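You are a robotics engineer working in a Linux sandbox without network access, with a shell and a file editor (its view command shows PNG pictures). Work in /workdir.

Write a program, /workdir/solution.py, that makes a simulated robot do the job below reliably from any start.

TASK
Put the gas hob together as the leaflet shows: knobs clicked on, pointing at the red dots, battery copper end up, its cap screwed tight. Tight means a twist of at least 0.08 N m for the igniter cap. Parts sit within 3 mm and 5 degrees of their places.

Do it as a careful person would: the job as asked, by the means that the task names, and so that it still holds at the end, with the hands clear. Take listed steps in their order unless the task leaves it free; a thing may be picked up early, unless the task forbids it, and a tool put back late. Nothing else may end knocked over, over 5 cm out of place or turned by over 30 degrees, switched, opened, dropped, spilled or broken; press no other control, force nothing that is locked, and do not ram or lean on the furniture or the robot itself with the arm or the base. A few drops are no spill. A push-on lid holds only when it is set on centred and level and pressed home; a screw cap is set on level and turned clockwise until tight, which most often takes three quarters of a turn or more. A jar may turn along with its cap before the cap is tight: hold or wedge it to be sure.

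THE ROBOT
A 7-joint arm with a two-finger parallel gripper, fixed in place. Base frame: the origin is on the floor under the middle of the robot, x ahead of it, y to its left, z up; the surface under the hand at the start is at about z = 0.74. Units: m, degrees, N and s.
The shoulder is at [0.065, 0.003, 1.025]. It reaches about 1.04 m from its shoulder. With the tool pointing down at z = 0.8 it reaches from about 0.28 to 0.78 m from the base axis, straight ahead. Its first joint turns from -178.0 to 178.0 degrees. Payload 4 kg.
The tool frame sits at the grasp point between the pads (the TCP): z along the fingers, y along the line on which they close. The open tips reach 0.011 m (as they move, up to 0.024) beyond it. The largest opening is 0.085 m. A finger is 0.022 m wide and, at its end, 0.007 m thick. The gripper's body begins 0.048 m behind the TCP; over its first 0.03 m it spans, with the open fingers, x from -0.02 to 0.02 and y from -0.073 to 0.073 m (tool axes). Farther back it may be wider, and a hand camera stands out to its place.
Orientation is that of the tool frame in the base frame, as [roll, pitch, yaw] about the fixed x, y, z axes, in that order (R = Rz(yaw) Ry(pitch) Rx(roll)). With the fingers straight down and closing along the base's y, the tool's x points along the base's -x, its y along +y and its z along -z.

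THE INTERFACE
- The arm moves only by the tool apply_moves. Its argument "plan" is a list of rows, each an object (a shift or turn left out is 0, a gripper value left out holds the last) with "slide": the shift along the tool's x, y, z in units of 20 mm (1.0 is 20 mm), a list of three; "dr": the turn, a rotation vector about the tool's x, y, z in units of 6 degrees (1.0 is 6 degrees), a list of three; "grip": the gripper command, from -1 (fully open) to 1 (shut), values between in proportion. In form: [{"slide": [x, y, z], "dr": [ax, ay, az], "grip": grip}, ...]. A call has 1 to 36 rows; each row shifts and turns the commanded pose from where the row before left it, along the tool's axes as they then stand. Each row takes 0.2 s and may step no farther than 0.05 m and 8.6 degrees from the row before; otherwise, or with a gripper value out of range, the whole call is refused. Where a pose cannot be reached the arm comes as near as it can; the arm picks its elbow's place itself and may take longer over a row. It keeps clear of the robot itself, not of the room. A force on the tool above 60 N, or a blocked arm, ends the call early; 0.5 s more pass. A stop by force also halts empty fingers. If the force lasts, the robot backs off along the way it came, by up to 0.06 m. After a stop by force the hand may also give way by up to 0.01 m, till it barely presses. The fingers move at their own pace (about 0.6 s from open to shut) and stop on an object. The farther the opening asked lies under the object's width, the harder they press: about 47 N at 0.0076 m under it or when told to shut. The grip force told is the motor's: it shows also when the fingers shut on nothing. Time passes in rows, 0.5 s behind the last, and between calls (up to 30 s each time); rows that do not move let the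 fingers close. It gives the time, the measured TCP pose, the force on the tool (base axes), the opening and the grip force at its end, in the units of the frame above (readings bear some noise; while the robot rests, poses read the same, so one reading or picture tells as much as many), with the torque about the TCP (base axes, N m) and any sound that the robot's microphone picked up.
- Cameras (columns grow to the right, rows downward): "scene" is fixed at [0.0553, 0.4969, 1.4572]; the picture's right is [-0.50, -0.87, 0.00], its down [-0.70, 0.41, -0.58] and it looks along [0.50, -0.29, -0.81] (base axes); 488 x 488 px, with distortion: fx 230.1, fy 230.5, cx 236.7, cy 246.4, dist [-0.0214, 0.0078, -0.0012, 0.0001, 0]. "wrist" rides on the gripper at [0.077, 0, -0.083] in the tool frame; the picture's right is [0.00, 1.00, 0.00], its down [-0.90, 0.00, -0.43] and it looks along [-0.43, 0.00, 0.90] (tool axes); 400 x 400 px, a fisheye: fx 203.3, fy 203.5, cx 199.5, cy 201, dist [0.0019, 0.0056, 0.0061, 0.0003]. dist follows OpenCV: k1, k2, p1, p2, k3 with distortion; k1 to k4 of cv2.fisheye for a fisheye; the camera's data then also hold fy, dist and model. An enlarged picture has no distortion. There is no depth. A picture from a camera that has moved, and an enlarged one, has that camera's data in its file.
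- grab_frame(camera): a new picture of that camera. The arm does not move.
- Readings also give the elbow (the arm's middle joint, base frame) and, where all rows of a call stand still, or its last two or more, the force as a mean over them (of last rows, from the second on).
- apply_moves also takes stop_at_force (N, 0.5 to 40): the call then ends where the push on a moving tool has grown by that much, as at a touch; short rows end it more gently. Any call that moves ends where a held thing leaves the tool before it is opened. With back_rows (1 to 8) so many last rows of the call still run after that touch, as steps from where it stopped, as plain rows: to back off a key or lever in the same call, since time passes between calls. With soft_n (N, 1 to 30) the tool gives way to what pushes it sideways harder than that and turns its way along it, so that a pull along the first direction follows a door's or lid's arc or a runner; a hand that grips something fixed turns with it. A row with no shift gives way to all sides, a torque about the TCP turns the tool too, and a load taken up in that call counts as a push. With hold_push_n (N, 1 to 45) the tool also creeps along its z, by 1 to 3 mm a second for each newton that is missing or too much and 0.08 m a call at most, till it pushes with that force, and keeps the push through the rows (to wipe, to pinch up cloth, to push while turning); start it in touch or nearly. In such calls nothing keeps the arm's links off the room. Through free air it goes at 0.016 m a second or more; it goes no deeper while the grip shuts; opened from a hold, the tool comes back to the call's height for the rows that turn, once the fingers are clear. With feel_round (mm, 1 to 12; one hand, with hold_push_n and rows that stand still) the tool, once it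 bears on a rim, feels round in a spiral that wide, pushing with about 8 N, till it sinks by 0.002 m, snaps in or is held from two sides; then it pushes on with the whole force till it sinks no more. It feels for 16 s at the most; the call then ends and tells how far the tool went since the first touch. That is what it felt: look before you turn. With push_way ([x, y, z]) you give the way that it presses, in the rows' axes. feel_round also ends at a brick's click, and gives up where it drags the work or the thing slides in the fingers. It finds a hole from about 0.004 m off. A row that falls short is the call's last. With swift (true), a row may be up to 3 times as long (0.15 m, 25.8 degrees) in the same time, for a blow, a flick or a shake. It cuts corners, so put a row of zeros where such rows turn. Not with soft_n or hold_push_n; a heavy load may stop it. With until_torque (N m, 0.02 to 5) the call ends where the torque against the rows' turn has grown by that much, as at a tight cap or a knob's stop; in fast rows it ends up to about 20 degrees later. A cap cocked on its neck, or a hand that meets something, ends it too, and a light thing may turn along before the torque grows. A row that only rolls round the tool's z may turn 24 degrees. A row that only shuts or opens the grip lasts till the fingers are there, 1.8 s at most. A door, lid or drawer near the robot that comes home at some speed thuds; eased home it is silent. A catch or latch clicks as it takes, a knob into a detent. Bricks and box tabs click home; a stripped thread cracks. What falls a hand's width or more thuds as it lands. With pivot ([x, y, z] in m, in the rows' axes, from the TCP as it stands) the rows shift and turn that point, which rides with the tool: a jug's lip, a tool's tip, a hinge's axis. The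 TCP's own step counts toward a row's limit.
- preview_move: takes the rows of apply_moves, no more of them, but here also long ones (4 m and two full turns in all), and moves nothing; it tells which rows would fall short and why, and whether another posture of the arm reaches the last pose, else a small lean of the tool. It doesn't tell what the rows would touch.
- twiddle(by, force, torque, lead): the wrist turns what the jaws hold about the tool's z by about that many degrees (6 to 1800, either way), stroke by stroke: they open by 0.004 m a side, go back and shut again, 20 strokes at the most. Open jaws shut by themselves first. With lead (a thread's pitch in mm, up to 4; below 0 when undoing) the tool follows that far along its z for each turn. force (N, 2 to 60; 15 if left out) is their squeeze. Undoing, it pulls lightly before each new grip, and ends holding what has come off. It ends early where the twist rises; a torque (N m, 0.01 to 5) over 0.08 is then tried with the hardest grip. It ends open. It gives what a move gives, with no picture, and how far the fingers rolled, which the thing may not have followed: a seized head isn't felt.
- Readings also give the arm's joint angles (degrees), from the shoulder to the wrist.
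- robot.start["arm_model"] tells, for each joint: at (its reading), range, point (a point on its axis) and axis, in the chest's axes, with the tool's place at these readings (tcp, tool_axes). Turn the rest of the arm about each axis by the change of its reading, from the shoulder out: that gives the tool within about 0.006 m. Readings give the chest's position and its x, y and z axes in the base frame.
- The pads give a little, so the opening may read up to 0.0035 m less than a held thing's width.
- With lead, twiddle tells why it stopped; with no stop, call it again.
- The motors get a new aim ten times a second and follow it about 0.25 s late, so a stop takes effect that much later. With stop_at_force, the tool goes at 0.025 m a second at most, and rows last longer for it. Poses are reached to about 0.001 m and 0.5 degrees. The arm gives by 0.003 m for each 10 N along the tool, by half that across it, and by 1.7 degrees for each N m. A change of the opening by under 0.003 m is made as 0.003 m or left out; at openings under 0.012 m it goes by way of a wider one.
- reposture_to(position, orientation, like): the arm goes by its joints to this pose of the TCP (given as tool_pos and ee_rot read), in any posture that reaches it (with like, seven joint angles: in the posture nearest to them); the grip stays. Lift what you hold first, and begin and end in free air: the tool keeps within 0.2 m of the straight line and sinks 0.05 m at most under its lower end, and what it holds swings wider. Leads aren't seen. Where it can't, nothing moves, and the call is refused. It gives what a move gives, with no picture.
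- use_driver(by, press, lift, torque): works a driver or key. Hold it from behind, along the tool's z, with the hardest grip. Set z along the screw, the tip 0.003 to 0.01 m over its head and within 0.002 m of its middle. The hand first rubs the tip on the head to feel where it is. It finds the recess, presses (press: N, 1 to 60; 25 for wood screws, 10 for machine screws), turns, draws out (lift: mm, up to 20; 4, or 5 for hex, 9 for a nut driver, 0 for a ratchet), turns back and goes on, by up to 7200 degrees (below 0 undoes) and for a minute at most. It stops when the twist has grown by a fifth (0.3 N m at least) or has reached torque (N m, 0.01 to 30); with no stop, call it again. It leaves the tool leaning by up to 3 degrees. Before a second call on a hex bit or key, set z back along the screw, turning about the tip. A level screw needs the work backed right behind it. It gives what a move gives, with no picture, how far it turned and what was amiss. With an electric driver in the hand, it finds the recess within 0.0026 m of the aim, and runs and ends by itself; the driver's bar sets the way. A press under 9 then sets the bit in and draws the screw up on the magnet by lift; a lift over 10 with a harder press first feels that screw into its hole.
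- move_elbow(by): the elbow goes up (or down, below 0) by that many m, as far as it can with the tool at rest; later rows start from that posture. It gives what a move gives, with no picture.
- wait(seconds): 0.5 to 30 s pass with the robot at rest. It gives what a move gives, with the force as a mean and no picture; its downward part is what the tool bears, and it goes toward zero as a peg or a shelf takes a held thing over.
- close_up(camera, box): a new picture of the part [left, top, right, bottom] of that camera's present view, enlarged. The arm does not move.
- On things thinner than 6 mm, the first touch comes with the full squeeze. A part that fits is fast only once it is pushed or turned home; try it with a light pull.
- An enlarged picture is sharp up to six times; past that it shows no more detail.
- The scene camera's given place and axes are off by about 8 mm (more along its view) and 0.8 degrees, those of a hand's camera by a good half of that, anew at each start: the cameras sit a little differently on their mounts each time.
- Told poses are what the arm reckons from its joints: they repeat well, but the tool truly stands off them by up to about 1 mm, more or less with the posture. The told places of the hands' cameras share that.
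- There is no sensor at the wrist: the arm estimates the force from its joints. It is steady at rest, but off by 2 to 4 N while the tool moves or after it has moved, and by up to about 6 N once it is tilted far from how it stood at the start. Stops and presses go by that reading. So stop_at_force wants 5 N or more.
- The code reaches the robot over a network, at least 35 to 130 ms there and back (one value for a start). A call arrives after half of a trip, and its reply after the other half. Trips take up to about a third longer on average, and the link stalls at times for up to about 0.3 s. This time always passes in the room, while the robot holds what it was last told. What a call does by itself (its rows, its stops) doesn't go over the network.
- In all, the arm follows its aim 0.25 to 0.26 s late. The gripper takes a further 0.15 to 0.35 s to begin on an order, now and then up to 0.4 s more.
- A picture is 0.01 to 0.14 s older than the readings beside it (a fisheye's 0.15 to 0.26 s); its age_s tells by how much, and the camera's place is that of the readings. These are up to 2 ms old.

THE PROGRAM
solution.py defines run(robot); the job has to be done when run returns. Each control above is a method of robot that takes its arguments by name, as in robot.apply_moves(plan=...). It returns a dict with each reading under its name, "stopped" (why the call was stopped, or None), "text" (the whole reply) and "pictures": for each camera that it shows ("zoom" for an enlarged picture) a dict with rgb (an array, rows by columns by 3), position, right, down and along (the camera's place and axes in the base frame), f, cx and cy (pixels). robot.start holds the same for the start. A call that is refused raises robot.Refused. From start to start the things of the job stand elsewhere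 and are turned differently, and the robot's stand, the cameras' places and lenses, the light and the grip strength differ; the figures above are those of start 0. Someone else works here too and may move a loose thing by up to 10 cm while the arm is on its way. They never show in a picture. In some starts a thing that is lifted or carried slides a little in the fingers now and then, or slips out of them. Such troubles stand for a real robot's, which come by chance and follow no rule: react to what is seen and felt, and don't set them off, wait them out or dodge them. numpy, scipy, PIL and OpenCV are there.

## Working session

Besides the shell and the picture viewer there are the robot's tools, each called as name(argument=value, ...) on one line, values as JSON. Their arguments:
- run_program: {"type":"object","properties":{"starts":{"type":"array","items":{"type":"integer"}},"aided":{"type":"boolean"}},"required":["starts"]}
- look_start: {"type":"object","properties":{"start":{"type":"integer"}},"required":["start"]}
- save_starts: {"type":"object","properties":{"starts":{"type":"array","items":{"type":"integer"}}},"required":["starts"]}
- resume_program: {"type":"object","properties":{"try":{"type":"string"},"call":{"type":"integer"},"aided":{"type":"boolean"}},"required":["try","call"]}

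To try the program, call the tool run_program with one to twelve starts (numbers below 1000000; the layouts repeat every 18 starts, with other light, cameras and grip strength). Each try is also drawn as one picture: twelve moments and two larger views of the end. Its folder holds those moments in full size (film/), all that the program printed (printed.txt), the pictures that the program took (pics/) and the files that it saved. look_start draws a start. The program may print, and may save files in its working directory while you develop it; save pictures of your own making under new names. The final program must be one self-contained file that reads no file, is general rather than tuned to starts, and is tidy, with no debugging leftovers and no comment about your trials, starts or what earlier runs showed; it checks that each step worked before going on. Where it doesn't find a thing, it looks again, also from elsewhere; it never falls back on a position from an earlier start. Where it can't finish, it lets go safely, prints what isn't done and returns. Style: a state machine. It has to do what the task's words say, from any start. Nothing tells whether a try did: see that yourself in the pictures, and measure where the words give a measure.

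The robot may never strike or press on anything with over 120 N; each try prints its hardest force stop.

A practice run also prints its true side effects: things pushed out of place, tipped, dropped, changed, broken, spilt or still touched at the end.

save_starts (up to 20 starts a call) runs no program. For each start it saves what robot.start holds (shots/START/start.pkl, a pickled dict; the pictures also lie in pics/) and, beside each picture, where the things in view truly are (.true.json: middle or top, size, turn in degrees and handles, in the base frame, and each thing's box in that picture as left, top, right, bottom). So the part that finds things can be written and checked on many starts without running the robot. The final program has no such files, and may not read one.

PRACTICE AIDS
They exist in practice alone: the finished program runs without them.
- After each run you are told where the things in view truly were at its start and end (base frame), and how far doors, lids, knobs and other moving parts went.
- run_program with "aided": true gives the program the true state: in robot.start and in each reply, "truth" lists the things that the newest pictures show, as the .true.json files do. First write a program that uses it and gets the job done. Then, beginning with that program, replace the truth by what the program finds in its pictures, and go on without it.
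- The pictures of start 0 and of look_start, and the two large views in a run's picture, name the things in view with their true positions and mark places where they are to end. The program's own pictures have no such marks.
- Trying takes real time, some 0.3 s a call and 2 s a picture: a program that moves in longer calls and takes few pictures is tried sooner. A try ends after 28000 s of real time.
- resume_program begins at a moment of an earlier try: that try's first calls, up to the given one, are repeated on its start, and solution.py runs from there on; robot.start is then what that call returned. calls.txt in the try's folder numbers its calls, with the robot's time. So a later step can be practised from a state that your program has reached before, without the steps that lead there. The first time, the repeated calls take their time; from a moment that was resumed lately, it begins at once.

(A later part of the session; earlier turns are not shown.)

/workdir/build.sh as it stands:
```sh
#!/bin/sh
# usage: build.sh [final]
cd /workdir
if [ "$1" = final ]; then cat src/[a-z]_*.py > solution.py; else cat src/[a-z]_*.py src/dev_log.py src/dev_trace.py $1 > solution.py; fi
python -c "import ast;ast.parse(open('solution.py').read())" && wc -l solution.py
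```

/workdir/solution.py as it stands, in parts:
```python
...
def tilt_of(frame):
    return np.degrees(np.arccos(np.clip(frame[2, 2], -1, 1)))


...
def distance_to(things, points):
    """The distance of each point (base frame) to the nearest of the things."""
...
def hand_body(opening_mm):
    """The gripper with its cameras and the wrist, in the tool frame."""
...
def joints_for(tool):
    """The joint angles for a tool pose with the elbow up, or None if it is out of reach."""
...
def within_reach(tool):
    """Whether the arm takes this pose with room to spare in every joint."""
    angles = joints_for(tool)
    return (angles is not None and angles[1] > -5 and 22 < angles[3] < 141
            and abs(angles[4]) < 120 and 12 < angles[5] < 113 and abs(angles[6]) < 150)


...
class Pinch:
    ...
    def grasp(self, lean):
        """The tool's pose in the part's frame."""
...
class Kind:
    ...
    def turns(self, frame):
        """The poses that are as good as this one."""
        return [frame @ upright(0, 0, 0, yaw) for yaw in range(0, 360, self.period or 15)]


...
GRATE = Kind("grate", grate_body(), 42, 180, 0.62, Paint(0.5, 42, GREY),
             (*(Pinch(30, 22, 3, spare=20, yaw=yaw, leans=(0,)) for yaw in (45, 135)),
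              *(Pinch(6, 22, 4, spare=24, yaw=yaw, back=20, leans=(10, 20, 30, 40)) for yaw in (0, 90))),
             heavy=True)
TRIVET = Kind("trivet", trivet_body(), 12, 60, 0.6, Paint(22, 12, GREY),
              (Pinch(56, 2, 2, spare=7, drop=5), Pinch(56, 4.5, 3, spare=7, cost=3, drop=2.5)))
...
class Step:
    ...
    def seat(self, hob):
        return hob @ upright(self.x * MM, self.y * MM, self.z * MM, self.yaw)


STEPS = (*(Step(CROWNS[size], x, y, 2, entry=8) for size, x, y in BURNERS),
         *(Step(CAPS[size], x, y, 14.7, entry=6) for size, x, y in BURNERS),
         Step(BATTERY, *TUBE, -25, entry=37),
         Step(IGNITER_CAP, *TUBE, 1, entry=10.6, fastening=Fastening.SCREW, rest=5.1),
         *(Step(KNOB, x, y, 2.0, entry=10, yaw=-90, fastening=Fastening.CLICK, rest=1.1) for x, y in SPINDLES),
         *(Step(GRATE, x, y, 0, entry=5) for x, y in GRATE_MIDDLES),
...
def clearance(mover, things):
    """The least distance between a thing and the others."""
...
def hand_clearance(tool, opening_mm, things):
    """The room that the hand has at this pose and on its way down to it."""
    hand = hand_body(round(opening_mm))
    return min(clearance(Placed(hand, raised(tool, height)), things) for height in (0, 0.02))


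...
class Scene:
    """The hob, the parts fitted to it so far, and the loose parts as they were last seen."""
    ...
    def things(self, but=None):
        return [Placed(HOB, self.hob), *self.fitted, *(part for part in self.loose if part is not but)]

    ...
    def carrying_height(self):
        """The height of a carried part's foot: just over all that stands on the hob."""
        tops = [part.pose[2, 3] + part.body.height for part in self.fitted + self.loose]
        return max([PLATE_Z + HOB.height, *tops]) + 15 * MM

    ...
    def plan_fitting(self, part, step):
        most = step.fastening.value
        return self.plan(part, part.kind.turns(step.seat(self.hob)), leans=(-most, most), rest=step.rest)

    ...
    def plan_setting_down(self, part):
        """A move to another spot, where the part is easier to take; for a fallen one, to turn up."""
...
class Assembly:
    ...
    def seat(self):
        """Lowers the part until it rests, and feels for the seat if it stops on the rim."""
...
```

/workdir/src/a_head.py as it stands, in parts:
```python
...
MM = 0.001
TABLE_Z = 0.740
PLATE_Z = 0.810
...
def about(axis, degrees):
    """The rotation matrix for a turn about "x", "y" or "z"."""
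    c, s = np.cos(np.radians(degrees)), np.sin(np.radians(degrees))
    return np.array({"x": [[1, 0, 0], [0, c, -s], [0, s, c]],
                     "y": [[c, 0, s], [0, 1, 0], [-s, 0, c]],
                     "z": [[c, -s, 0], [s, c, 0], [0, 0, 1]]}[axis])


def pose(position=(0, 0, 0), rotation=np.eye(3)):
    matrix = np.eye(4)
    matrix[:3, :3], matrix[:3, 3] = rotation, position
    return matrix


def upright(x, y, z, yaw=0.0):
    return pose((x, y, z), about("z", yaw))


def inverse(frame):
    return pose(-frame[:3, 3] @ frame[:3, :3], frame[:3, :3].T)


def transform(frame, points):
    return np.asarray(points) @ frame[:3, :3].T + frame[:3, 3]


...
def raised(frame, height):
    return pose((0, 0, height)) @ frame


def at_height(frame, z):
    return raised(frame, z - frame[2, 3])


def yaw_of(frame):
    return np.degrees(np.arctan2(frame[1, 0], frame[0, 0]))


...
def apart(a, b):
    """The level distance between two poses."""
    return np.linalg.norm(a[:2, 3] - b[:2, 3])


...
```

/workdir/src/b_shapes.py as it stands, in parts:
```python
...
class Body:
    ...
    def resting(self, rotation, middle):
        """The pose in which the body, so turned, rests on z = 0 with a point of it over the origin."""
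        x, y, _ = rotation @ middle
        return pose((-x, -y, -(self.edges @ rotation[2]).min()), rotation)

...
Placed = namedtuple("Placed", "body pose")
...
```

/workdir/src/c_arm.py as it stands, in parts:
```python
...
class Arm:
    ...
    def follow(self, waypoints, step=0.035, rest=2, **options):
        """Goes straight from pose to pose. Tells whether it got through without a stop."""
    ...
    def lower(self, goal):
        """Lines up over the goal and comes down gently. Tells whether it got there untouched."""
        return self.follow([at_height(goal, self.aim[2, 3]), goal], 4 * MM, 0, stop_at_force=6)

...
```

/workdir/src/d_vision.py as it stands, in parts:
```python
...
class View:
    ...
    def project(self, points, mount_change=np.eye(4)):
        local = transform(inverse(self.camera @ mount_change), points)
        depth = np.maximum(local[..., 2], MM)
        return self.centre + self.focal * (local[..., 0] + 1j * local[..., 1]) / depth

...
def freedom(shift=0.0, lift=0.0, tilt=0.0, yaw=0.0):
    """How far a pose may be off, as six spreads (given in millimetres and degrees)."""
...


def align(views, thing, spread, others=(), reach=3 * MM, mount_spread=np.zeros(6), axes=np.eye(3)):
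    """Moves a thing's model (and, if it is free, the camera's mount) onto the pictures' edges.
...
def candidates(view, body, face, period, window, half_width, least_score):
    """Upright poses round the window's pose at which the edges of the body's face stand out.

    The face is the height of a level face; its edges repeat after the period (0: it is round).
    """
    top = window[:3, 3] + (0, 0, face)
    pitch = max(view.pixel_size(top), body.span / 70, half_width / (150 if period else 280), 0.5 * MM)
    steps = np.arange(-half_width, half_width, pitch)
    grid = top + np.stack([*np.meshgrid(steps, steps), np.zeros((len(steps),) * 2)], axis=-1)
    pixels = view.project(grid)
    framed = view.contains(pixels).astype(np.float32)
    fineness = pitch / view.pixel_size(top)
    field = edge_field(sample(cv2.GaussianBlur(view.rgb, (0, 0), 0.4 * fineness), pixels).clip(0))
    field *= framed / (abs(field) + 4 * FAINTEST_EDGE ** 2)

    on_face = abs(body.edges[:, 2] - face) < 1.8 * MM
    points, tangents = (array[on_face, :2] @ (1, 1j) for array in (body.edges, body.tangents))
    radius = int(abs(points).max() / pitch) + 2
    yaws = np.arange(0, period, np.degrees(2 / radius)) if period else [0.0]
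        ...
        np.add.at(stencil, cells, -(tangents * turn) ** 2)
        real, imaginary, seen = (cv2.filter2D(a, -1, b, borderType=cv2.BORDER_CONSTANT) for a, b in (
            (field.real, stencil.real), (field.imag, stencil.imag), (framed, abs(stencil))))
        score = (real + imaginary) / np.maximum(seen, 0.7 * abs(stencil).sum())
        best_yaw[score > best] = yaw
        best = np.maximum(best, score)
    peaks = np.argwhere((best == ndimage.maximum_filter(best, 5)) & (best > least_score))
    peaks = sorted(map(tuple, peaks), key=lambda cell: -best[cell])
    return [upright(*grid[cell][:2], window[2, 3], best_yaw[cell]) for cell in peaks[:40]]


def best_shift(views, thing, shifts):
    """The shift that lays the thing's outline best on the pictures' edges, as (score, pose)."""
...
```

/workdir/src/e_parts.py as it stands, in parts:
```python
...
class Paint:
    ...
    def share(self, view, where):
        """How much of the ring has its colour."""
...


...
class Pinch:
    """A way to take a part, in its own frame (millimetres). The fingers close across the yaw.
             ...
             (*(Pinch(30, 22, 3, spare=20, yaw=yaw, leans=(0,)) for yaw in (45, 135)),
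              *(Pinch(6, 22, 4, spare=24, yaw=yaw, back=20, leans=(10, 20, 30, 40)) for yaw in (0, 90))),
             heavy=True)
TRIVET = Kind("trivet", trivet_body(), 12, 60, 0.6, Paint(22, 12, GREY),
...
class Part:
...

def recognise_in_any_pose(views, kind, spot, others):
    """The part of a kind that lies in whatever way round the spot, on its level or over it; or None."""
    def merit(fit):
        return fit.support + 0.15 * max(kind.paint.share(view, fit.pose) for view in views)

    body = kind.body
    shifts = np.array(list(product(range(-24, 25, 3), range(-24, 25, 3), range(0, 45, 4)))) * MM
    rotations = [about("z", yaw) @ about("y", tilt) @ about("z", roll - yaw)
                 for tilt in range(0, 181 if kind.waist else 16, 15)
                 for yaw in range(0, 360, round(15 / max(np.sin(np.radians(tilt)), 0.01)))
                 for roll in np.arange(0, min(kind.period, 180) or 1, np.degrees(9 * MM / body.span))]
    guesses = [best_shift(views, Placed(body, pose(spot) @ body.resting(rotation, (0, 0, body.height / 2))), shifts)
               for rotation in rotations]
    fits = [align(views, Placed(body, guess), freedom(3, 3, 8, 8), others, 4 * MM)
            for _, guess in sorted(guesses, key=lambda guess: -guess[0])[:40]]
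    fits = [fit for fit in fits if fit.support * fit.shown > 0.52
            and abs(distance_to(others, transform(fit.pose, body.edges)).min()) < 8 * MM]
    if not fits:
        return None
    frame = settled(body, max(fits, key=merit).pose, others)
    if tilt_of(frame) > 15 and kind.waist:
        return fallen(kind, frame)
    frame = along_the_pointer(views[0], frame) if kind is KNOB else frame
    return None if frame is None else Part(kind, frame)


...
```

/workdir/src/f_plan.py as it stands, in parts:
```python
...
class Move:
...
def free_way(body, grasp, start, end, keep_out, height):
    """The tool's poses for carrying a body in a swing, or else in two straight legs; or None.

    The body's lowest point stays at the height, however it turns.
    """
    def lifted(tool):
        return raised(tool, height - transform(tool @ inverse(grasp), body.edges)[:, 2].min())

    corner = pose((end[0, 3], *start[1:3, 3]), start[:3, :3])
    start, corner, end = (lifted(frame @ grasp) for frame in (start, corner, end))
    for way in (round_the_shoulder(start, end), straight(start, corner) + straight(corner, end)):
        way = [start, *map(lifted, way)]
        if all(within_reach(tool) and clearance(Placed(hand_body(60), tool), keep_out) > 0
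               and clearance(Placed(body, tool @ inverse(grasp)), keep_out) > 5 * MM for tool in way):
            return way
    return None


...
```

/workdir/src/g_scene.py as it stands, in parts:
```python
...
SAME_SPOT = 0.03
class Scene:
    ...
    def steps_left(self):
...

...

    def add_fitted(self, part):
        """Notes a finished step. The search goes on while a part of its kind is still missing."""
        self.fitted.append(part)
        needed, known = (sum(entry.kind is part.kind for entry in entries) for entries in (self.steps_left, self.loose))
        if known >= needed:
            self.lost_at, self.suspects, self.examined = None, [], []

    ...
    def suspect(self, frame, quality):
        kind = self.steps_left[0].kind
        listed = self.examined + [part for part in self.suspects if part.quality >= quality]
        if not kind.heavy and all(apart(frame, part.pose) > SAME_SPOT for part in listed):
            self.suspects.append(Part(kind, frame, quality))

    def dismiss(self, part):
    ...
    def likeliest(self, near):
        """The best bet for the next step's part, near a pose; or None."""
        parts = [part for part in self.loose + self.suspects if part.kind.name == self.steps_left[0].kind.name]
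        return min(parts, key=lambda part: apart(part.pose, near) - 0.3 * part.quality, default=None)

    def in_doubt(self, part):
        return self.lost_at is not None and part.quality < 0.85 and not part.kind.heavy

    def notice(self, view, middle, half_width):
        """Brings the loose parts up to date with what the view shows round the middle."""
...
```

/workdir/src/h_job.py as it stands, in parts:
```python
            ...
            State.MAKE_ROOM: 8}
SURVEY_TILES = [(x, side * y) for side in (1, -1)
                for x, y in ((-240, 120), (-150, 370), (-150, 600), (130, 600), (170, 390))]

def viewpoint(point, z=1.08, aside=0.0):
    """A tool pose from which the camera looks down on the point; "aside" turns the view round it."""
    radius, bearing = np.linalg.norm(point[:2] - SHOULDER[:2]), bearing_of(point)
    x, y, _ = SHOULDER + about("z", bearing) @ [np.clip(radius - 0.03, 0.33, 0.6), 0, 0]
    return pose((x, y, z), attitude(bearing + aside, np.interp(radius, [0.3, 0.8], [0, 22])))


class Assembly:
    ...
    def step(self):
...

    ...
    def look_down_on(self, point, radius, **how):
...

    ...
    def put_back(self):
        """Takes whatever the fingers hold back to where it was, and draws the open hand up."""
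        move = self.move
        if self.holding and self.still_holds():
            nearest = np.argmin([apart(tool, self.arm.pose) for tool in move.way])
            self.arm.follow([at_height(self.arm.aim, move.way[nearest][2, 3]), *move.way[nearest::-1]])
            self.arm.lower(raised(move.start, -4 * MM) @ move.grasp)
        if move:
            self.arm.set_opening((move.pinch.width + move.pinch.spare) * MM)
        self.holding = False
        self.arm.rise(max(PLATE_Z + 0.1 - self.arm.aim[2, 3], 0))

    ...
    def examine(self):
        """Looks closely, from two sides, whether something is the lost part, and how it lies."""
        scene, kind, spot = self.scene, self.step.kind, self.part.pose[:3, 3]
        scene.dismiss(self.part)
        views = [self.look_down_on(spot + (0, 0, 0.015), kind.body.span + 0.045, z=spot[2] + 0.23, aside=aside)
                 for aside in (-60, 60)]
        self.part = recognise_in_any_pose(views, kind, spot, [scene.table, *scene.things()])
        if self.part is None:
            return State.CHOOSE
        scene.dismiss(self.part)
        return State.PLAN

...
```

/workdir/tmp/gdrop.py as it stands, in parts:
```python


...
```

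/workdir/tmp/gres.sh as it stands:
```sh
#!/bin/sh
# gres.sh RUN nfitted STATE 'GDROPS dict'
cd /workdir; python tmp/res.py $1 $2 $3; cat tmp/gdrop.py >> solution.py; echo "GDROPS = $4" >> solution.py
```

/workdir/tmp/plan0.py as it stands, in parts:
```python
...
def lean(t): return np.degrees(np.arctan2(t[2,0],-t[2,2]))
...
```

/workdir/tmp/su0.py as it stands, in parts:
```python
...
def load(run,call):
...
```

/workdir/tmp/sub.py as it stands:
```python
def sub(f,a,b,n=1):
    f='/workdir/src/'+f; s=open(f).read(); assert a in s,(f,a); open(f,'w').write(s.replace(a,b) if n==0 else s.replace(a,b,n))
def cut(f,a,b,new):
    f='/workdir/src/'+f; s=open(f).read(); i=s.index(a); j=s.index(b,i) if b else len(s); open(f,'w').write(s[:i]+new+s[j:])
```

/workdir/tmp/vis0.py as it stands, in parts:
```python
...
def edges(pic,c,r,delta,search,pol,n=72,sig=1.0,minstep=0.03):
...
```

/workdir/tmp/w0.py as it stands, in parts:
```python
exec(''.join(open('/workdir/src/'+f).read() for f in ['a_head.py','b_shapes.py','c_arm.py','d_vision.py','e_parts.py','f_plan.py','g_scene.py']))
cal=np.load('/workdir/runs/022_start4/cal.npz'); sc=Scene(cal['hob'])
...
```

View /workdir/runs/038_start13/film.png

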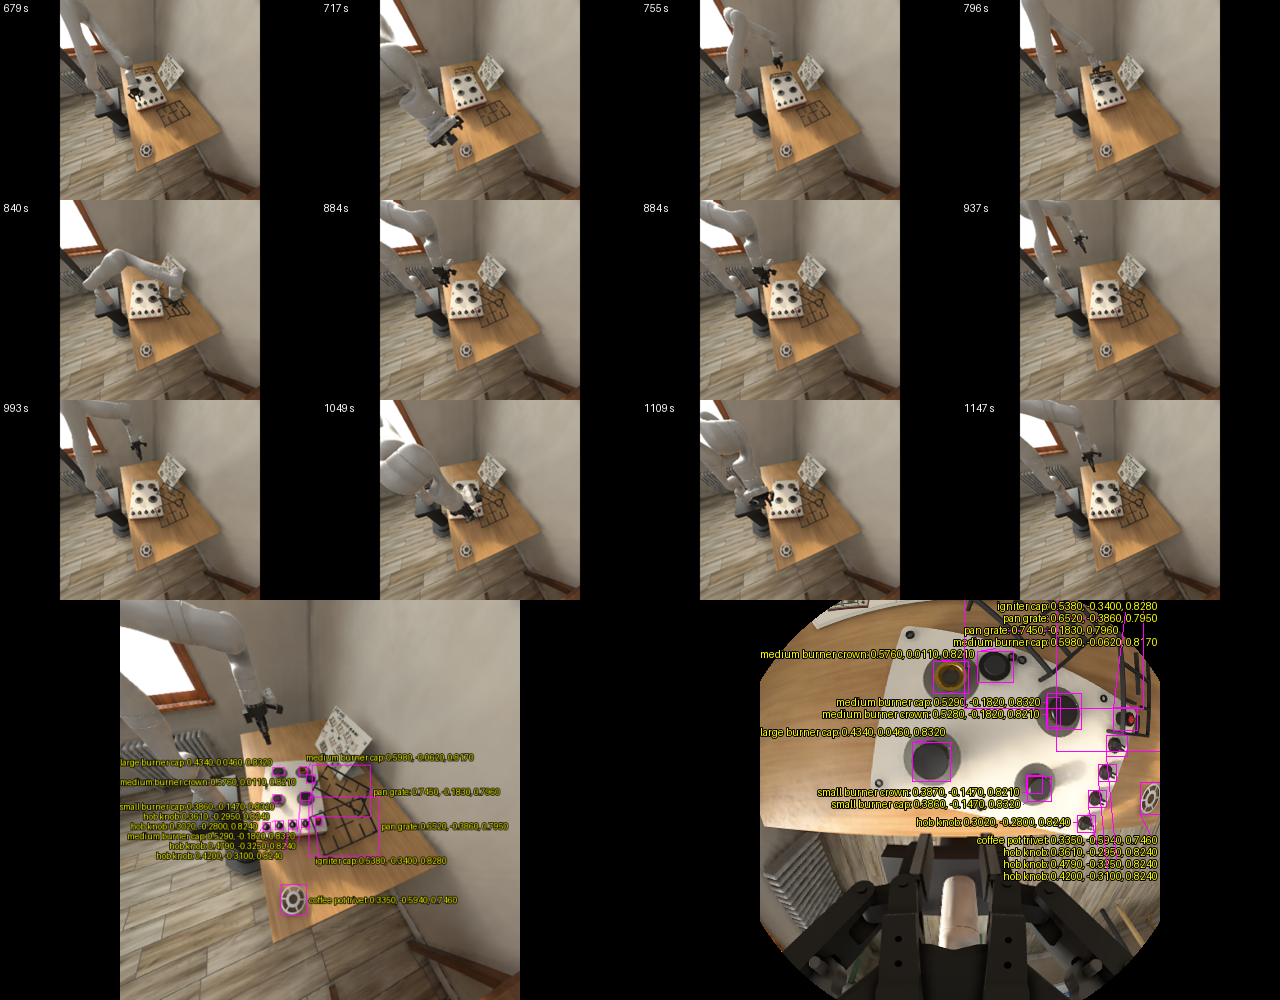

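```bash
cd /workdir && cat > tmp/ed.py <<'EOF'
exec(open('/workdir/tmp/sub.py').read())
sub('d_vision.py','''    """Upright poses round the window's pose at which the edges of the body's face stand out.

    The face is the height of a level face; its edges repeat after the period (0: it is round).
    """
    top = window[:3, 3] + (0, 0, face)
''','''    """Poses on the window's plane, round its middle, at which the edges of the body's face stand out.

    The face is the height of a level face; its edges repeat after the period (0: it is round).
    """
    top = transform(window, (0, 0, face))
''')
sub('d_vision.py','''    grid = top + np.stack([*np.meshgrid(steps, steps), np.zeros((len(steps),) * 2)], axis=-1)
    pixels = view.project(grid)
    framed =''','''    grid = np.stack([*np.meshgrid(steps, steps), np.full((len(steps),) * 2, face)], axis=-1)
    pixels = view.project(transform(window, grid))
    framed =''')
sub('d_vision.py','return [upright(*grid[cell][:2], window[2, 3], best_yaw[cell]) for cell in peaks[:40]]',
 'return [window @ upright(*grid[cell][:2], 0, best_yaw[cell]) for cell in peaks[:40]]')
cut('e_parts.py','def recognise_in_any_pose','    fits = [fit for fit in fits if fit.support * fit.shown','''def tumbled_poses(views, kind, spot):
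    """The likeliest poses of a small part that lies in whatever way round the spot, on its level or over it."""
    body = kind.body
    shifts = np.array(list(product(range(-24, 25, 3), range(-24, 25, 3), range(0, 45, 4)))) * MM
    rotations = [about("z", yaw) @ about("y", tilt) @ about("z", roll - yaw)
                 for tilt in range(0, 181 if kind.waist else 31, 15)
                 for yaw in range(0, 360, round(15 / max(np.sin(np.radians(tilt)), 0.01)))
                 for roll in np.arange(0, min(kind.period, 180) or 1, np.degrees(9 * MM / body.span))]
    guesses = [best_shift(views, Placed(body, pose(spot) @ body.resting(rotation, (0, 0, body.height / 2))), shifts)
               for rotation in rotations]
    return [guess for _, guess in sorted(guesses, key=lambda guess: -guess[0])[:40]]


def leaning_poses(views, kind, spot):
    """The likeliest poses of a large part near the spot that stands on the table or the plate and may lean."""
    slopes = [(0, 0), *product((9, 18, 27), range(0, 360, 45))]
    windows = [upright(*spot[:2], z + 0.7 * kind.body.span * np.sin(np.radians(tilt)), way)
               @ pose(rotation=about("y", tilt)) for z, (tilt, way) in product((TABLE_Z, PLATE_Z), slopes)]
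    return [guess for window, view in product(windows, views)
            for guess in candidates(view, kind.body, kind.face * MM, kind.period, window, 0.26, 0.15)[:1]]


def recognise_in_any_pose(views, kind, spot, others):
    """The part of a kind that has come to rest round the spot, however it lies; or None."""
    def merit(fit):
        return fit.support + 0.15 * max(kind.paint.share(view, fit.pose) for view in views)

    body = kind.body
    guesses, off = (leaning_poses(views, kind, spot), 8) if kind.heavy else (tumbled_poses(views, kind, spot), 3)
    fits = [align(views, Placed(body, guess), freedom(off, off, 8, 8), others, (off + 1) * MM) for guess in guesses]
''')
sub('g_scene.py','''    def add_fitted(self, part):
        """Notes a finished step. The search goes on while a part of its kind is still missing."""
        self.fitted.append(part)
        needed, known = (sum(entry.kind is part.kind for entry in entries) for entries in (self.steps_left, self.loose))
        if known >= needed:
''','''    def is_short_of(self, kind):
        return sum(part.kind is kind for part in self.loose) < sum(step.kind is kind for step in self.steps_left)

    def add_fitted(self, part):
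        """Notes a finished step. The search goes on while a part of its kind is still missing."""
        self.fitted.append(part)
        if not self.is_short_of(part.kind):
''')
sub('g_scene.py','''        kind = self.steps_left[0].kind
        listed = self.examined + [part for part in self.suspects if part.quality >= quality]
        if not kind.heavy and all(apart(frame, part.pose) > SAME_SPOT for part in listed):
            self.suspects.append(Part(kind, frame, quality))
''','''        listed = self.examined + [part for part in self.suspects if part.quality >= quality]
        if all(apart(frame, part.pose) > SAME_SPOT for part in listed):
            self.suspects.append(Part(self.steps_left[0].kind, frame, quality))
''')
sub('g_scene.py','''        """The best bet for the next step's part, near a pose; or None."""
        parts = [part for part in self.loose + self.suspects if part.kind.name == self.steps_left[0].kind.name]
''','''        """The best bet for the next step's part, near a pose; or None.

        A heavy part that is missing may lie in the way, so it has to be found first.
        """
        kind = self.steps_left[0].kind
        parts = self.suspects if kind.heavy and self.is_short_of(kind) else self.loose + self.suspects
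        parts = [part for part in parts if part.kind.name == kind.name]
''')
sub('g_scene.py','part.quality < 0.85 and not part.kind.heavy','part.quality < 0.85')
sub('h_job.py','''            self.arm.follow([at_height(self.arm.aim, move.way[nearest][2, 3]), *move.way[nearest::-1]])
            self.arm.lower(raised(move.start, -4 * MM) @ move.grasp)
''','''            way = [at_height(self.arm.aim, move.way[nearest][2, 3]), *move.way[nearest::-1]]
            home = raised(move.start, -4 * MM) @ move.grasp
            self.arm.lower(home if self.arm.follow(way, stop_at_force=12) else at_height(self.arm.aim, home[2, 3]))
''')
sub('h_job.py','''"""Takes whatever the fingers hold back to where it was, and draws the open hand up."""''',
'''"""Takes whatever the fingers hold back, as far as the way is free, and draws the open hand up."""''')
sub('h_job.py','''        views = [self.look_down_on(spot + (0, 0, 0.015), kind.body.span + 0.045, z=spot[2] + 0.23, aside=aside)
                 for aside in (-60, 60)]
''','''        radius, z = (0.25, VIEWING_Z) if kind.heavy else (kind.body.span + 0.045, spot[2] + 0.23)
        views = [self.look_down_on(spot + (0, 0, 0.015), radius, z=z, aside=aside) for aside in (-60, 60)]
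''')
sub('h_job.py','def viewpoint(point, z=1.08, aside=0.0):','def viewpoint(point, z=VIEWING_Z, aside=0.0):')
sub('h_job.py','SURVEY_TILES = [','VIEWING_Z = 1.08\nSURVEY_TILES = [')
EOF
python tmp/ed.py && tmp/gres.sh 031_13 14 CHOOSE '{14: [0.17], 15: [0.26], 16: [0.2]}'
```

```text
1674 solution.py
```

resume_program(try="031_start13", call=251)

```text
start 13: the program ran to its end; ended at 1085 s after 141 calls; force stops 0; side effects: none; picture: runs/039_start13/film.png
truly, at the start (base frame, m): large burner crown middle [0.276, 0.198, 0.749], turned 174.0 degrees; large burner cap middle [0.385, -0.422, 0.747], turned -81.0 degrees; medium burner crown middle [0.377, 0.321, 0.749], turned -38.0 degrees; medium burner cap middle [0.47, -0.321, 0.747], turned -104.0 degrees; small burner crown middle [0.283, 0.308, 0.749], turned -18.0 degrees; small burner cap middle [0.359, -0.296, 0.747], turned 98.0 degrees; medium burner crown middle [0.391, 0.616, 0.749], turned 13.0 degrees; medium burner cap middle [0.293, -0.402, 0.747], turned -18.0 degrees; pan grate middle [0.584, 0.384, 0.761], turned -93.0 degrees; pan grate middle [0.677, -0.378, 0.761], turned -85.0 degrees; coffee pot trivet middle [0.335, -0.594, 0.746], turned -22.0 degrees; igniter battery middle [0.512, -0.512, 0.765], turned -151.0 degrees; hob knob middle [0.307, 0.576, 0.751], turned -18.0 degrees; hob knob middle [0.382, 0.445, 0.751], turned 112.0 degrees; hob knob middle [0.371, 0.543, 0.751], turned 4.0 degrees; hob knob middle [0.493, 0.599, 0.751], turned 4.0 degrees
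truly, at the end (base frame, m): large burner crown middle [0.427, 0.145, 0.821], turned 161.0 degrees; large burner cap middle [0.426, 0.145, 0.832], turned -21.0 degrees; medium burner crown middle [0.574, 0.145, 0.821], turned -67.0 degrees; medium burner cap middle [0.575, 0.145, 0.832], turned -46.0 degrees; small burner crown middle [0.427, -0.055, 0.821], turned -93.0 degrees; small burner cap middle [0.427, -0.055, 0.832], turned 158.0 degrees; medium burner cap middle [0.574, -0.055, 0.832], turned 42.0 degrees; pan grate middle [0.5, 0.145, 0.831], turned -90.0 degrees; pan grate middle [0.5, -0.054, 0.831], turned -90.0 degrees; coffee pot trivet middle [0.429, -0.056, 0.85], turned 29.0 degrees; hob knob middle [0.439, -0.205, 0.824], turned -90.0 degrees; hob knob middle [0.561, -0.205, 0.824], turned -90.0 degrees; hob knob middle [0.5, -0.205, 0.824], turned -90.0 degrees; hob knob middle [0.378, -0.205, 0.824], turned -90.0 degrees; igniter cap middle [0.622, -0.205, 0.828], turned 173.0 degrees; table gas hob middle [0.511, 0.002, 0.783], turned -90.0 degrees
The grate has slipped out of the fingers.
The grate has slipped out of the fingers.
The trivet has slipped out of the fingers.
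```

```bash
cd /workdir && awk '/DROPPED/{p=1} p' runs/039_start13/log.txt | grep "#" | grep -v "hob_as_seen\|-> AIM\|-> CARRY\|-> GRIP\|let_go" | cut -c1-240
```

```text
   # DROPPED grate [0.501, 0.281, 0.906]
   # recover -> SEARCH 0.0s 
   # search -> CHOOSE 4.5s ([('grate', 0, 0.677, -0.378, 0.74, 0.98)], 'SUS', [[0.5, 0.281, 0.74], [0.512, 0.332, 0.74], [0.515, 0.271, 0.74], [0.601, 0.309, 0.74]])
   # choose -> EXAMINE 0.0s 
   # examine -> PLAN 54.2s ('grate', 0, 22, 0.516, 0.262, 0.776, 1.0)
   # plan -> APPROACH 0.1s ==== grate at [0.516, 0.262, 0.776] fitting True pinch w6 yaw0 lean 10 cost 4.9
   # approach fit s0.96 v0.72 d [-0.2, 0.4, 0.0] r [0.0, -0.0, 0.0]
   # held s0.88 v0.69 d [0.2, 0.0, -0.3] r [0.0, -0.0, -0.2]
   # aim -> SEAT 0.2s 
   # seat -> LET_GO 0.0s height left -0.5
   # check -> CHOOSE 0.2s 
   # choose -> PLAN 1.2s 
   # plan -> APPROACH 0.1s ==== grate at [0.678, -0.378, 0.74] fitting True pinch w6 yaw0 lean 10 cost 2.6
   # approach fit s0.99 v0.63 d [-0.7, -0.1, 0.0] r [0.0, 0.0, -0.0]
   # DROPPED grate [0.476, -0.283, 0.913]
   # recover -> SEARCH 0.0s 
   # search -> CHOOSE 4.0s ([], 'SUS', [[0.476, -0.283, 0.74], [0.465, -0.358, 0.74], [0.682, -0.278, 0.74], [0.517, -0.294, 0.74], [0.424, -0.264, 0.74], [0.592, -0.221, 0.81], [0.354, -0.23, 0.81]])
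   # choose -> EXAMINE 0.0s 
   # examine -> PLAN 53.9s ('grate', 0, 26, 0.515, -0.28, 0.781, 1.0)
   # plan -> APPROACH 0.1s ==== grate at [0.515, -0.28, 0.781] fitting True pinch w6 yaw0 lean 10 cost 3.9
   # approach fit s0.96 v0.70 d [-0.0, 0.1, 0.0] r [-0.0, -0.1, -0.1]
   # held s0.84 v0.69 d [-0.0, 0.3, -0.2] r [0.2, 0.1, 0.1]
   # aim -> SEAT 0.2s 
   # seat -> LET_GO 0.0s height left -0.4
   # check -> CHOOSE 0.2s 
   # choose -> PLAN 0.3s 
   # plan -> APPROACH 0.2s ==== trivet at [0.335, -0.594, 0.74] fitting True pinch w56 yaw0 lean 0 cost 3.0
   # approach fit s0.80 v1.00 d [0.3, -0.1, 0.0] r [0.0, 0.0, 0.3]
   # DROPPED trivet [0.37, -0.235, 0.888]
   # recover -> SEARCH 0.0s 
   # search -> CHOOSE 4.4s ([], 'SUS', [[0.37, -0.234, 0.81]])
   # choose -> EXAMINE 0.0s 
   # examine -> CHOOSE 11.0s None
   # choose -> SURVEY 0.0s 
   # survey -> CHOOSE 36.4s ([('trivet', 0, 0.32, -0.603, 0.74, 0.91)], 'SUS', [[0.848, 0.298, 0.74]])
   # choose -> PLAN 0.8s 
   # plan -> APPROACH 0.2s ==== trivet at [0.32, -0.603, 0.74] fitting True pinch w56 yaw0 lean 0 cost 3.0
   # approach fit s0.72 v1.00 d [-0.4, 0.4, 0.0] r [0.0, 0.0, -0.1]
   # held s0.77 v0.80 d [-0.1, 0.2, -2.8] r [0.0, 0.1, -1.8]
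   # aim -> SEAT 0.8s 
   # seat -> LET_GO 0.0s height left 3.3
   # check -> CHOOSE 0.4s 
   # choose -> FINISH 0.0s 
   # finish -> DONE 0.0s 
```

```bash
cd /workdir && tmp/gres.sh 031_14 14 CHOOSE '{14: [0.11], 15: [0.17], 16: [0.09]}'
```

```text
1674 solution.py
```

resume_program(try="031_start14", call=278)

```text
start 14: the program ran to its end; ended at 1280 s after 105 calls; force stops 0; side effects: none; picture: runs/040_start14/film.png
truly, at the start (base frame, m): large burner crown middle [0.361, 0.668, 0.749], turned 111.0 degrees; large burner cap middle [0.455, -0.376, 0.747], turned -104.0 degrees; medium burner crown middle [0.437, 0.409, 0.749], turned -86.0 degrees; medium burner cap middle [0.413, -0.292, 0.747], turned -92.0 degrees; small burner crown middle [0.336, 0.214, 0.749], turned -128.0 degrees; small burner cap middle [0.337, -0.205, 0.747], turned 33.0 degrees; medium burner crown middle [0.352, 0.421, 0.749], turned 107.0 degrees; medium burner cap middle [0.335, -0.335, 0.747], turned -173.0 degrees; pan grate middle [0.74, 0.459, 0.761], turned -90.0 degrees; pan grate middle [0.665, -0.337, 0.761], turned -91.0 degrees; coffee pot trivet middle [0.422, -0.547, 0.746], turned 7.0 degrees; igniter battery middle [0.548, -0.489, 0.765], turned 1.0 degrees; hob knob middle [0.328, 0.579, 0.751], turned -158.0 degrees; hob knob middle [0.511, 0.384, 0.751], turned -88.0 degrees; hob knob middle [0.599, 0.625, 0.751], turned -62.0 degrees; hob knob middle [0.444, 0.61, 0.751], turned 179.0 degrees
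truly, at the end (base frame, m): large burner crown middle [0.477, 0.195, 0.821], turned 69.0 degrees; large burner cap middle [0.477, 0.195, 0.832], turned -29.0 degrees; medium burner crown middle [0.623, 0.195, 0.821], turned -115.0 degrees; medium burner cap middle [0.623, 0.195, 0.832], turned -32.0 degrees; small burner crown middle [0.476, -0.005, 0.821], turned -145.0 degrees; small burner cap middle [0.477, -0.005, 0.832], turned 48.0 degrees; medium burner crown middle [0.624, -0.005, 0.821], turned 47.0 degrees; medium burner cap middle [0.623, -0.005, 0.832], turned -128.0 degrees; pan grate middle [0.551, 0.312, 0.795], turned -90.0 degrees; pan grate middle [0.665, -0.337, 0.761], turned -91.0 degrees; coffee pot trivet middle [0.422, -0.547, 0.746], turned 7.0 degrees; hob knob middle [0.55, -0.155, 0.824], turned -90.0 degrees; hob knob middle [0.611, -0.155, 0.824], turned -89.0 degrees; hob knob middle [0.428, -0.155, 0.824], turned -90.0 degrees; hob knob middle [0.489, -0.155, 0.824], turned -90.0 degrees; igniter cap middle [0.672, -0.155, 0.828], turned 36.0 degrees
The grate has slipped out of the fingers.
```

```bash
cd /workdir && cat > tmp/gs.sh <<'EOF'
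#!/bin/sh
awk '/DROPPED/{p=1} p' /workdir/runs/$1/log.txt | grep "#" | grep -v "hob_as_seen\|-> AIM\|-> CARRY\|-> GRIP\|let_go\|choose ->\|-> SEAT\|recover -> SEARCH" | cut -c1-200 | head -${2:-60}
EOF
chmod +x tmp/gs.sh; tmp/gs.sh 040_start14
```

```text
   # DROPPED grate [0.521, 0.295, 0.906]
   # search -> CHOOSE 5.7s ([('grate', 0, 0.666, -0.337, 0.74, 0.98)], 'SUS', [[0.521, 0.295, 0.81], [0.551, 0.358, 0.74], [0.629, 0.229, 0.81], [0.703, 0.247, 0.81]])
   # examine -> PLAN 52.0s ('grate', 0, 22, 0.552, 0.304, 0.776, 1.0)
   # plan -> MAKE_ROOM 0.2s 
   # make_room -> DRAG 0.0s 
   # drag -> CHOOSE 0.3s 
   # examine -> PLAN 50.0s ('grate', 0, 22, 0.552, 0.304, 0.775, 1.0)
   # plan -> MAKE_ROOM 0.2s 
   # make_room -> DRAG 0.0s 
   # drag -> CHOOSE 0.3s 
   # examine -> PLAN 51.4s ('grate', 0, 22, 0.552, 0.304, 0.775, 1.0)
   # plan -> MAKE_ROOM 0.2s 
   # make_room -> DRAG 0.0s 
   # drag -> CHOOSE 0.3s 
   # examine -> PLAN 53.9s ('grate', 0, 22, 0.552, 0.304, 0.775, 1.0)
   # plan -> MAKE_ROOM 0.3s 
   # make_room -> DRAG 0.0s 
   # drag -> CHOOSE 0.3s 
   # survey -> CHOOSE 44.0s ([('grate', 0, 0.666, -0.337, 0.74, 0.98), ('trivet', 0, 0.422, -0.548, 0.74, 0.86)], 'SUS', [[0.438, 0.336, 0.74], [0.411, 0.398, 0.74], [0.484, 0.235, 0.81], [0.572, 0.31
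   # examine -> PLAN 56.8s ('grate', 0, 22, 0.552, 0.304, 0.775, 1.0)
   # plan -> MAKE_ROOM 0.3s 
   # make_room -> DRAG 0.0s 
   # drag -> CHOOSE 0.3s 
   # examine -> PLAN 57.5s ('grate', 0, 22, 0.552, 0.304, 0.775, 1.0)
   # plan -> MAKE_ROOM 0.3s 
   # make_room -> DRAG 0.0s 
   # drag -> CHOOSE 0.4s 
   # examine -> PLAN 55.9s ('grate', 0, 22, 0.552, 0.304, 0.775, 1.0)
   # plan -> MAKE_ROOM 0.2s 
   # make_room -> DRAG 0.0s 
   # drag -> CHOOSE 0.3s 
   # examine -> PLAN 55.1s ('grate', 0, 22, 0.552, 0.304, 0.777, 1.0)
   # plan -> MAKE_ROOM 0.3s 
   # make_room -> DRAG 0.0s 
   # drag -> CHOOSE 0.3s 
   # examine -> PLAN 55.6s ('grate', 0, 22, 0.552, 0.304, 0.776, 1.0)
   # plan -> MAKE_ROOM 0.3s 
   # finish -> DONE 0.0s 
```

```bash
cd /workdir && ./build.sh final >/dev/null && cp solution.py tmp/sol.py && cat > tmp/g1.py <<'EOF'
import sys; sys.path.insert(0,'/workdir/tmp')
from sol import *
np.set_printoptions(precision=3,suppress=True)
hob=np.load('/workdir/runs/040_start14/cal.npz')['hob']
sc=Scene(hob)
for s in STEPS[:14]: sc.add_fitted(Part(s.kind,s.seat(hob)))
sc.loose=[Part(GRATE,upright(.666,-.337,.74,0)),Part(TRIVET,upright(.422,-.548,.74))]
part=Part(GRATE,pose((.552,.304,.775),about('x',-22)))
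print(transform(part.pose,part.body.edges)[:,2].min())
print([clearance(Placed(part.body, raised(part.pose, h * MM)), [sc.table,*sc.loose]) for h in range(10,45,5)])
h=sc.carrying_height(); things=[sc.table,*sc.things()]
for p in GRATE.pinches:
  for lean in p.leans:
    g=p.grasp(lean)
    for f in GRATE.turns(part.pose):
        j=joints_for(f@g); j2=joints_for(at_height(f,h)@g)
        print(p.width,p.yaw,lean,within_reach(f@g),within_reach(at_height(f,h)@g),None if j is None else j.round(), None if j2 is None else j2.round(), round(hand_clearance(f@g,p.width+p.spare,[part,*things])/MM,1))
print(sc.plan_fitting(part,STEPS[14]))
EOF
python tmp/g1.py
```

```text
0.7395996769221963
[np.float64(0.009599676922196265), np.float64(0.01459967692219627), np.float64(0.019599676922196274), np.float64(0.02459967692219628), np.float64(0.029599676922196283), np.float64(0.03459967692219629), np.float64(0.03959967692219629)]
30 45 0 True True [42. 61.  0. 52. 16. 82. -1.] [42. 57.  0. 46. 16. 92.  2.] -3.8
30 45 0 False False [ 42.  61.   0.  52.  16.  82. 179.] [  42.   57.    0.   46.   16.   92. -178.] -3.8
30 135 0 True True [42. 61.  0. 52. 16. 82. 89.] [42. 57.  0. 46. 16. 92. 92.] -3.8
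30 135 0 True True [ 42.  61.   0.  52.  16.  82. -91.] [ 42.  57.   0.  46.  16.  92. -88.] -3.8
6 0 10 True True [ 46.  54.   0.  70.  24.  68. -56.] [ 46.  48.   0.  65.  23.  77. -52.] -6.5
6 0 10 True False [ 37.  74.   0.  22.  11. 105. 141.] None -6.4
6 0 20 True True [ 50.  50.   0.  81.  35.  58. -68.] [ 50.  43.   0.  77.  32.  67. -61.] -6.5
6 0 20 False False None None -6.4
6 0 30 True True [ 54.  48.   0.  90.  50.  51. -83.] [ 54.  41.   0.  87.  44.  59. -74.] -6.5
6 0 30 False False None None -6.5
6 0 40 True True [  58.   49.    0.   98.   67.   49. -103.] [ 58.  40.   0.  96.  59.  54. -90.] -6.5
6 0 40 False False None None -6.5
6 90 10 True True [36. 53.  0. 66. 10. 69. 49.] [36. 48.  0. 59. 10. 80. 51.] -4.7
6 90 10 True True [  46.   73.    0.   31.   22.   99. -137.] [  46.   69.    0.   24.   23.  109. -133.] 2.7
6 90 20 True True [32. 48.  0. 74.  2. 59. 57.] [32. 43.  0. 68.  2. 70. 57.] -2.8
6 90 20 False False None None 6.4
6 90 30 True True [27. 45.  0. 81. -9. 51. 69.] [27. 39.  0. 75. -8. 62. 66.] -4.0
6 90 30 False False None None 5.2
6 90 40 True True [ 22.  44.   0.  87. -24.  45.  85.] [ 22.  37.   0.  82. -20.  56.  79.] -4.8
6 90 40 False False None None 5.3
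None
```

```bash
cd /workdir && cat > tmp/ed.py <<'EOF'
exec(open('/workdir/tmp/sub.py').read())
sub('e_parts.py','''              *(Pinch(6, 22, 4, spare=24, yaw=yaw, back=20, leans=(10, 20, 30, 40)) for yaw in (0, 90))),
''','''              *(Pinch(6, 22, 4, spare=24, yaw=yaw, back=20, leans=(10, 20, 30, 40)) for yaw in (0, 90)),
              *(Pinch(6, tip_z, 2, spare=24, yaw=yaw, back=20, cost=tip_z / 2)
                for tip_z, yaw in product((28, 35), (0, 90)))),
''')
EOF
python tmp/ed.py; ./build.sh final >/dev/null && cp solution.py tmp/sol.py && cat > tmp/g2.py <<'EOF'
import sys,time; sys.path.insert(0,'/workdir/tmp')
from sol import *
from scipy.optimize import minimize
rng=np.random.default_rng(0)
def rest(sc,x,y,yaw):
    things=[sc.table,*sc.things()]; pts=GRATE.body.edges[::2]
    def height(t):
        R=about('x',t[0])@about('y',t[1])@about('z',yaw); f=pose((x,y,0.9),R)@pose((0,0,-0.036))
        for _ in range(25):
            d=distance_to(things,transform(f,pts)).min()
            if d<0.0005: break
            f=raised(f,-min(d,0.03))
        return f
    best=min(((a,b) for a in range(-32,33,8) for b in (-8,0,8)),key=lambda t:transform(height(t),(0,0,.036))[2])
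    r=minimize(lambda t:transform(height(t),(0,0,.036))[2]*1000,best,method='Nelder-Mead',options=dict(initial_simplex=np.array(best)+[(0,0),(4,0),(0,4)],xatol=.5,fatol=.2))
    return height(r.x)
for i in range(24):
    hob=upright(rng.choice([.45,.5,.55]),rng.choice([-.05,0,.05,.1]),PLATE_Z); sc=Scene(hob); n=14+i%2
    for s in STEPS[:n]: sc.add_fitted(Part(s.kind,s.seat(hob)))
    y=rng.uniform(.17,.33) if n==14 else rng.uniform(-.33,-.1)
    f=rest(sc,hob[0,3]+rng.uniform(-.03,.06),hob[1,3]+y,rng.normal(0,12)); part=Part(GRATE,f); t=time.time()
    m=sc.plan_fitting(part,STEPS[n]); how='fit'
    if not m: m=sc.plan_setting_down(part); how='down'
    print(n,hob[:2,3],round(y,3),'tilt',round(tilt_of(f)),m and (how,m.pinch.width,m.pinch.tip_z,m.pinch.yaw,round(np.degrees(np.arctan2(np.hypot(*m.grasp[:2,2]),-m.grasp[2,2]))),round(m.cost,1)),round(time.time()-t,1),flush=True)
EOF
timeout 560 python tmp/g2.py
```

```text
14 [0.55 0.05] 0.213 tilt 17 ('fit', 6, 22, 90, 10, np.float64(3.9)) 0.1
15 [0.45 0.1 ] -0.12 tilt 0 ('fit', 30, 22, 135, 0, np.float64(0.9)) 0.1
14 [0.5  0.05] 0.32 tilt 22 ('fit', 30, 22, 45, 0, np.float64(3.0)) 0.1
15 [0.5 0.1] -0.322 tilt 23 ('fit', 6, 22, 0, 10, np.float64(3.3)) 0.2
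14 [0.45 0.1 ] 0.257 tilt 23 ('fit', 6, 22, 0, 10, np.float64(6.1)) 0.1
15 [ 0.5  -0.05] -0.301 tilt 31 ('fit', 6, 22, 90, 10, np.float64(3.9)) 0.1
14 [0.45 0.05] 0.231 tilt 16 None 4.2
15 [0.5  0.05] -0.18 tilt 7 ('fit', 6, 22, 90, 10, np.float64(5.2)) 0.1
14 [ 0.55 -0.05] 0.285 tilt 22 ('fit', 30, 22, 45, 0, np.float64(3.1)) 0.1
15 [0.5 0. ] -0.125 tilt 0 None 4.2
14 [0.55 0.05] 0.221 tilt 15 ('fit', 6, 22, 90, 10, np.float64(4.9)) 0.1
15 [0.55 0.  ] -0.125 tilt 2 ('fit', 30, 22, 135, 0, np.float64(0.6)) 0.1
14 [ 0.45 -0.05] 0.303 tilt 23 ('fit', 30, 22, 45, 0, np.float64(3.3)) 0.1
15 [0.55 0.1 ] -0.317 tilt 33 ('fit', 6, 22, 90, 10, np.float64(4.2)) 0.2
14 [0.55 0.  ] 0.297 tilt 23 ('fit', 30, 22, 45, 0, np.float64(3.2)) 0.1
15 [0.5 0. ] -0.284 tilt 27 ('fit', 6, 22, 0, 10, np.float64(4.0)) 0.1
14 [0.55 0.  ] 0.278 tilt 22 ('fit', 30, 22, 45, 0, np.float64(3.2)) 0.1
15 [0.45 0.  ] -0.306 tilt 24 ('fit', 6, 22, 0, 10, np.float64(3.8)) 0.1
14 [0.5 0. ] 0.323 tilt 18 ('fit', 30, 22, 45, 0, np.float64(2.3)) 0.1
15 [0.55 0.05] -0.101 tilt 13 None 4.1
14 [0.55 0.1 ] 0.25 tilt 23 ('fit', 6, 22, 90, 20, np.float64(7.4)) 0.1
15 [0.45 0.  ] -0.161 tilt 0 ('fit', 30, 22, 135, 0, np.float64(0.6)) 0.1
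14 [ 0.45 -0.05] 0.287 tilt 17 None 3.8
15 [ 0.55 -0.05] -0.131 tilt 3 None 3.6
```

```bash
cd /workdir && sed -e "s/^    m=sc.plan_fitting(part,STEPS\[n\]); how='fit'/    import pickle; ALL.append((hob,n,f)); pickle.dump(ALL,open('tmp\/rests.pkl','wb')); continue/" -e "s/^rng=/ALL=[]; rng=/" -e "s/range(24)/range(40)/" tmp/g2.py > tmp/g2b.py && timeout 500 python tmp/g2b.py; cat > tmp/g3.py <<'EOF'
import sys,time,pickle; sys.path.insert(0,'/workdir/tmp')
from sol import *
np.set_printoptions(precision=3,suppress=True)
for hob,n,f in pickle.load(open('tmp/rests.pkl','rb')):
    sc=Scene(hob)
    for s in STEPS[:n]: sc.add_fitted(Part(s.kind,s.seat(hob)))
    part=Part(GRATE,f)
    if sc.plan_fitting(part,STEPS[n]): continue
    h=sc.carrying_height(); things=[sc.table,*sc.things()]
    print(n,hob[:2,3],(inverse(hob)@f)[:3,3],'tilt',round(tilt_of(f)),'yaw',round(yaw_of(f)),'pen',round(clearance(part,things)/MM,1),'down',bool(sc.plan_setting_down(part)))
    c=[(round(hand_clearance(t@p.grasp(l),p.width+p.spare,[part,*things])/MM,1),p.width,p.tip_z,p.yaw,l) for p in GRATE.pinches for l in p.leans for t in GRATE.turns(f) if within_reach(t@p.grasp(l)) and within_reach(at_height(t,h)@p.grasp(l))]
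    print('    ',[(float(a),*b) for a,*b in sorted(c)[::-1][:4]])
EOF
python tmp/g3.py
```

```text
14 [0.45 0.05] [ 0.055  0.223 -0.015] tilt 16 yaw -13 pen -1.6 down False
     [(10.4, 6, 35, 90, 50), (10.4, 6, 35, 0, 50), (9.0, 6, 35, 90, 45), (9.0, 6, 35, 0, 45)]
15 [0.5 0. ] [ 0.054 -0.125  0.   ] tilt 0 yaw 18 pen -0.3 down False
     [(10.4, 6, 35, 90, 50), (9.0, 6, 35, 90, 45), (9.0, 6, 35, 90, 45), (8.4, 6, 35, 90, -20)]
15 [0.55 0.05] [ 0.047 -0.102 -0.004] tilt 13 yaw 11 pen 0.0 down False
     [(10.4, 6, 35, 0, 50), (9.0, 6, 35, 0, 45), (8.4, 6, 35, 90, -20), (8.4, 6, 22, 0, 20)]
14 [ 0.45 -0.05] [ 0.048  0.278 -0.02 ] tilt 17 yaw 18 pen 0.0 down False
     [(10.4, 6, 35, 90, 50), (10.4, 6, 35, 90, 50), (10.4, 6, 35, 0, 50), (9.0, 6, 35, 90, 45)]
15 [ 0.55 -0.05] [ 0.057 -0.133 -0.   ] tilt 3 yaw -9 pen 0.0 down False
     [(10.4, 6, 35, 90, 50), (10.4, 6, 35, 90, 50), (9.0, 6, 35, 90, 45), (9.0, 6, 35, 90, 45)]
14 [0.5 0. ] [ 0.055  0.225 -0.019] tilt 23 yaw 8 pen -0.0 down False
     [(10.4, 6, 35, 90, 50), (9.0, 6, 35, 90, 45), (8.9, 6, 35, 0, 50), (8.9, 6, 35, 0, 45)]
15 [0.55 0.  ] [ 0.052 -0.26  -0.031] tilt 24 yaw -10 pen -0.7 down False
     [(10.4, 6, 35, 90, 50), (9.8, 6, 35, 0, 50), (9.0, 6, 35, 90, 45), (9.0, 6, 35, 0, 45)]
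14 [0.5 0.1] [ 0.051  0.261 -0.02 ] tilt 17 yaw 14 pen 0.0 down False
     [(10.4, 6, 35, 90, 50), (10.4, 6, 35, 0, 50), (9.0, 6, 35, 90, 45), (9.0, 6, 35, 0, 45)]
```

```bash
cd /workdir && cat > tmp/ed.py <<'EOF'
exec(open('/workdir/tmp/sub.py').read())
sub('f_plan.py','''    corner = pose((end[0, 3], *start[1:3, 3]), start[:3, :3])
    start, corner, end = (lifted(frame @ grasp) for frame in (start, corner, end))
''','''    def room(tool):
        return clearance(Placed(body, tool @ inverse(grasp)), keep_out)

    corner = pose((end[0, 3], *start[1:3, 3]), start[:3, :3])
    start, corner, end = (lifted(frame @ grasp) for frame in (start, corner, end))
    least_room = min(5 * MM, room(start) - 2 * MM)
''')
sub('f_plan.py','''        if all(within_reach(tool) and clearance(Placed(hand_body(60), tool), keep_out) > 0
               and clearance(Placed(body, tool @ inverse(grasp)), keep_out) > 5 * MM for tool in way):
''','''        if all(within_reach(tool) and clearance(Placed(hand_body(60), tool), keep_out) > 0
               and room(tool) > least_room for tool in way):
''')
EOF
python tmp/ed.py; ./build.sh final >/dev/null && cp solution.py tmp/sol.py && python tmp/g3.py; tmp/gres.sh 031_14 14 CHOOSE '{14: [0.11], 15: [0.17], 16: [0.09]}'
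```

```text
1680 solution.py
```

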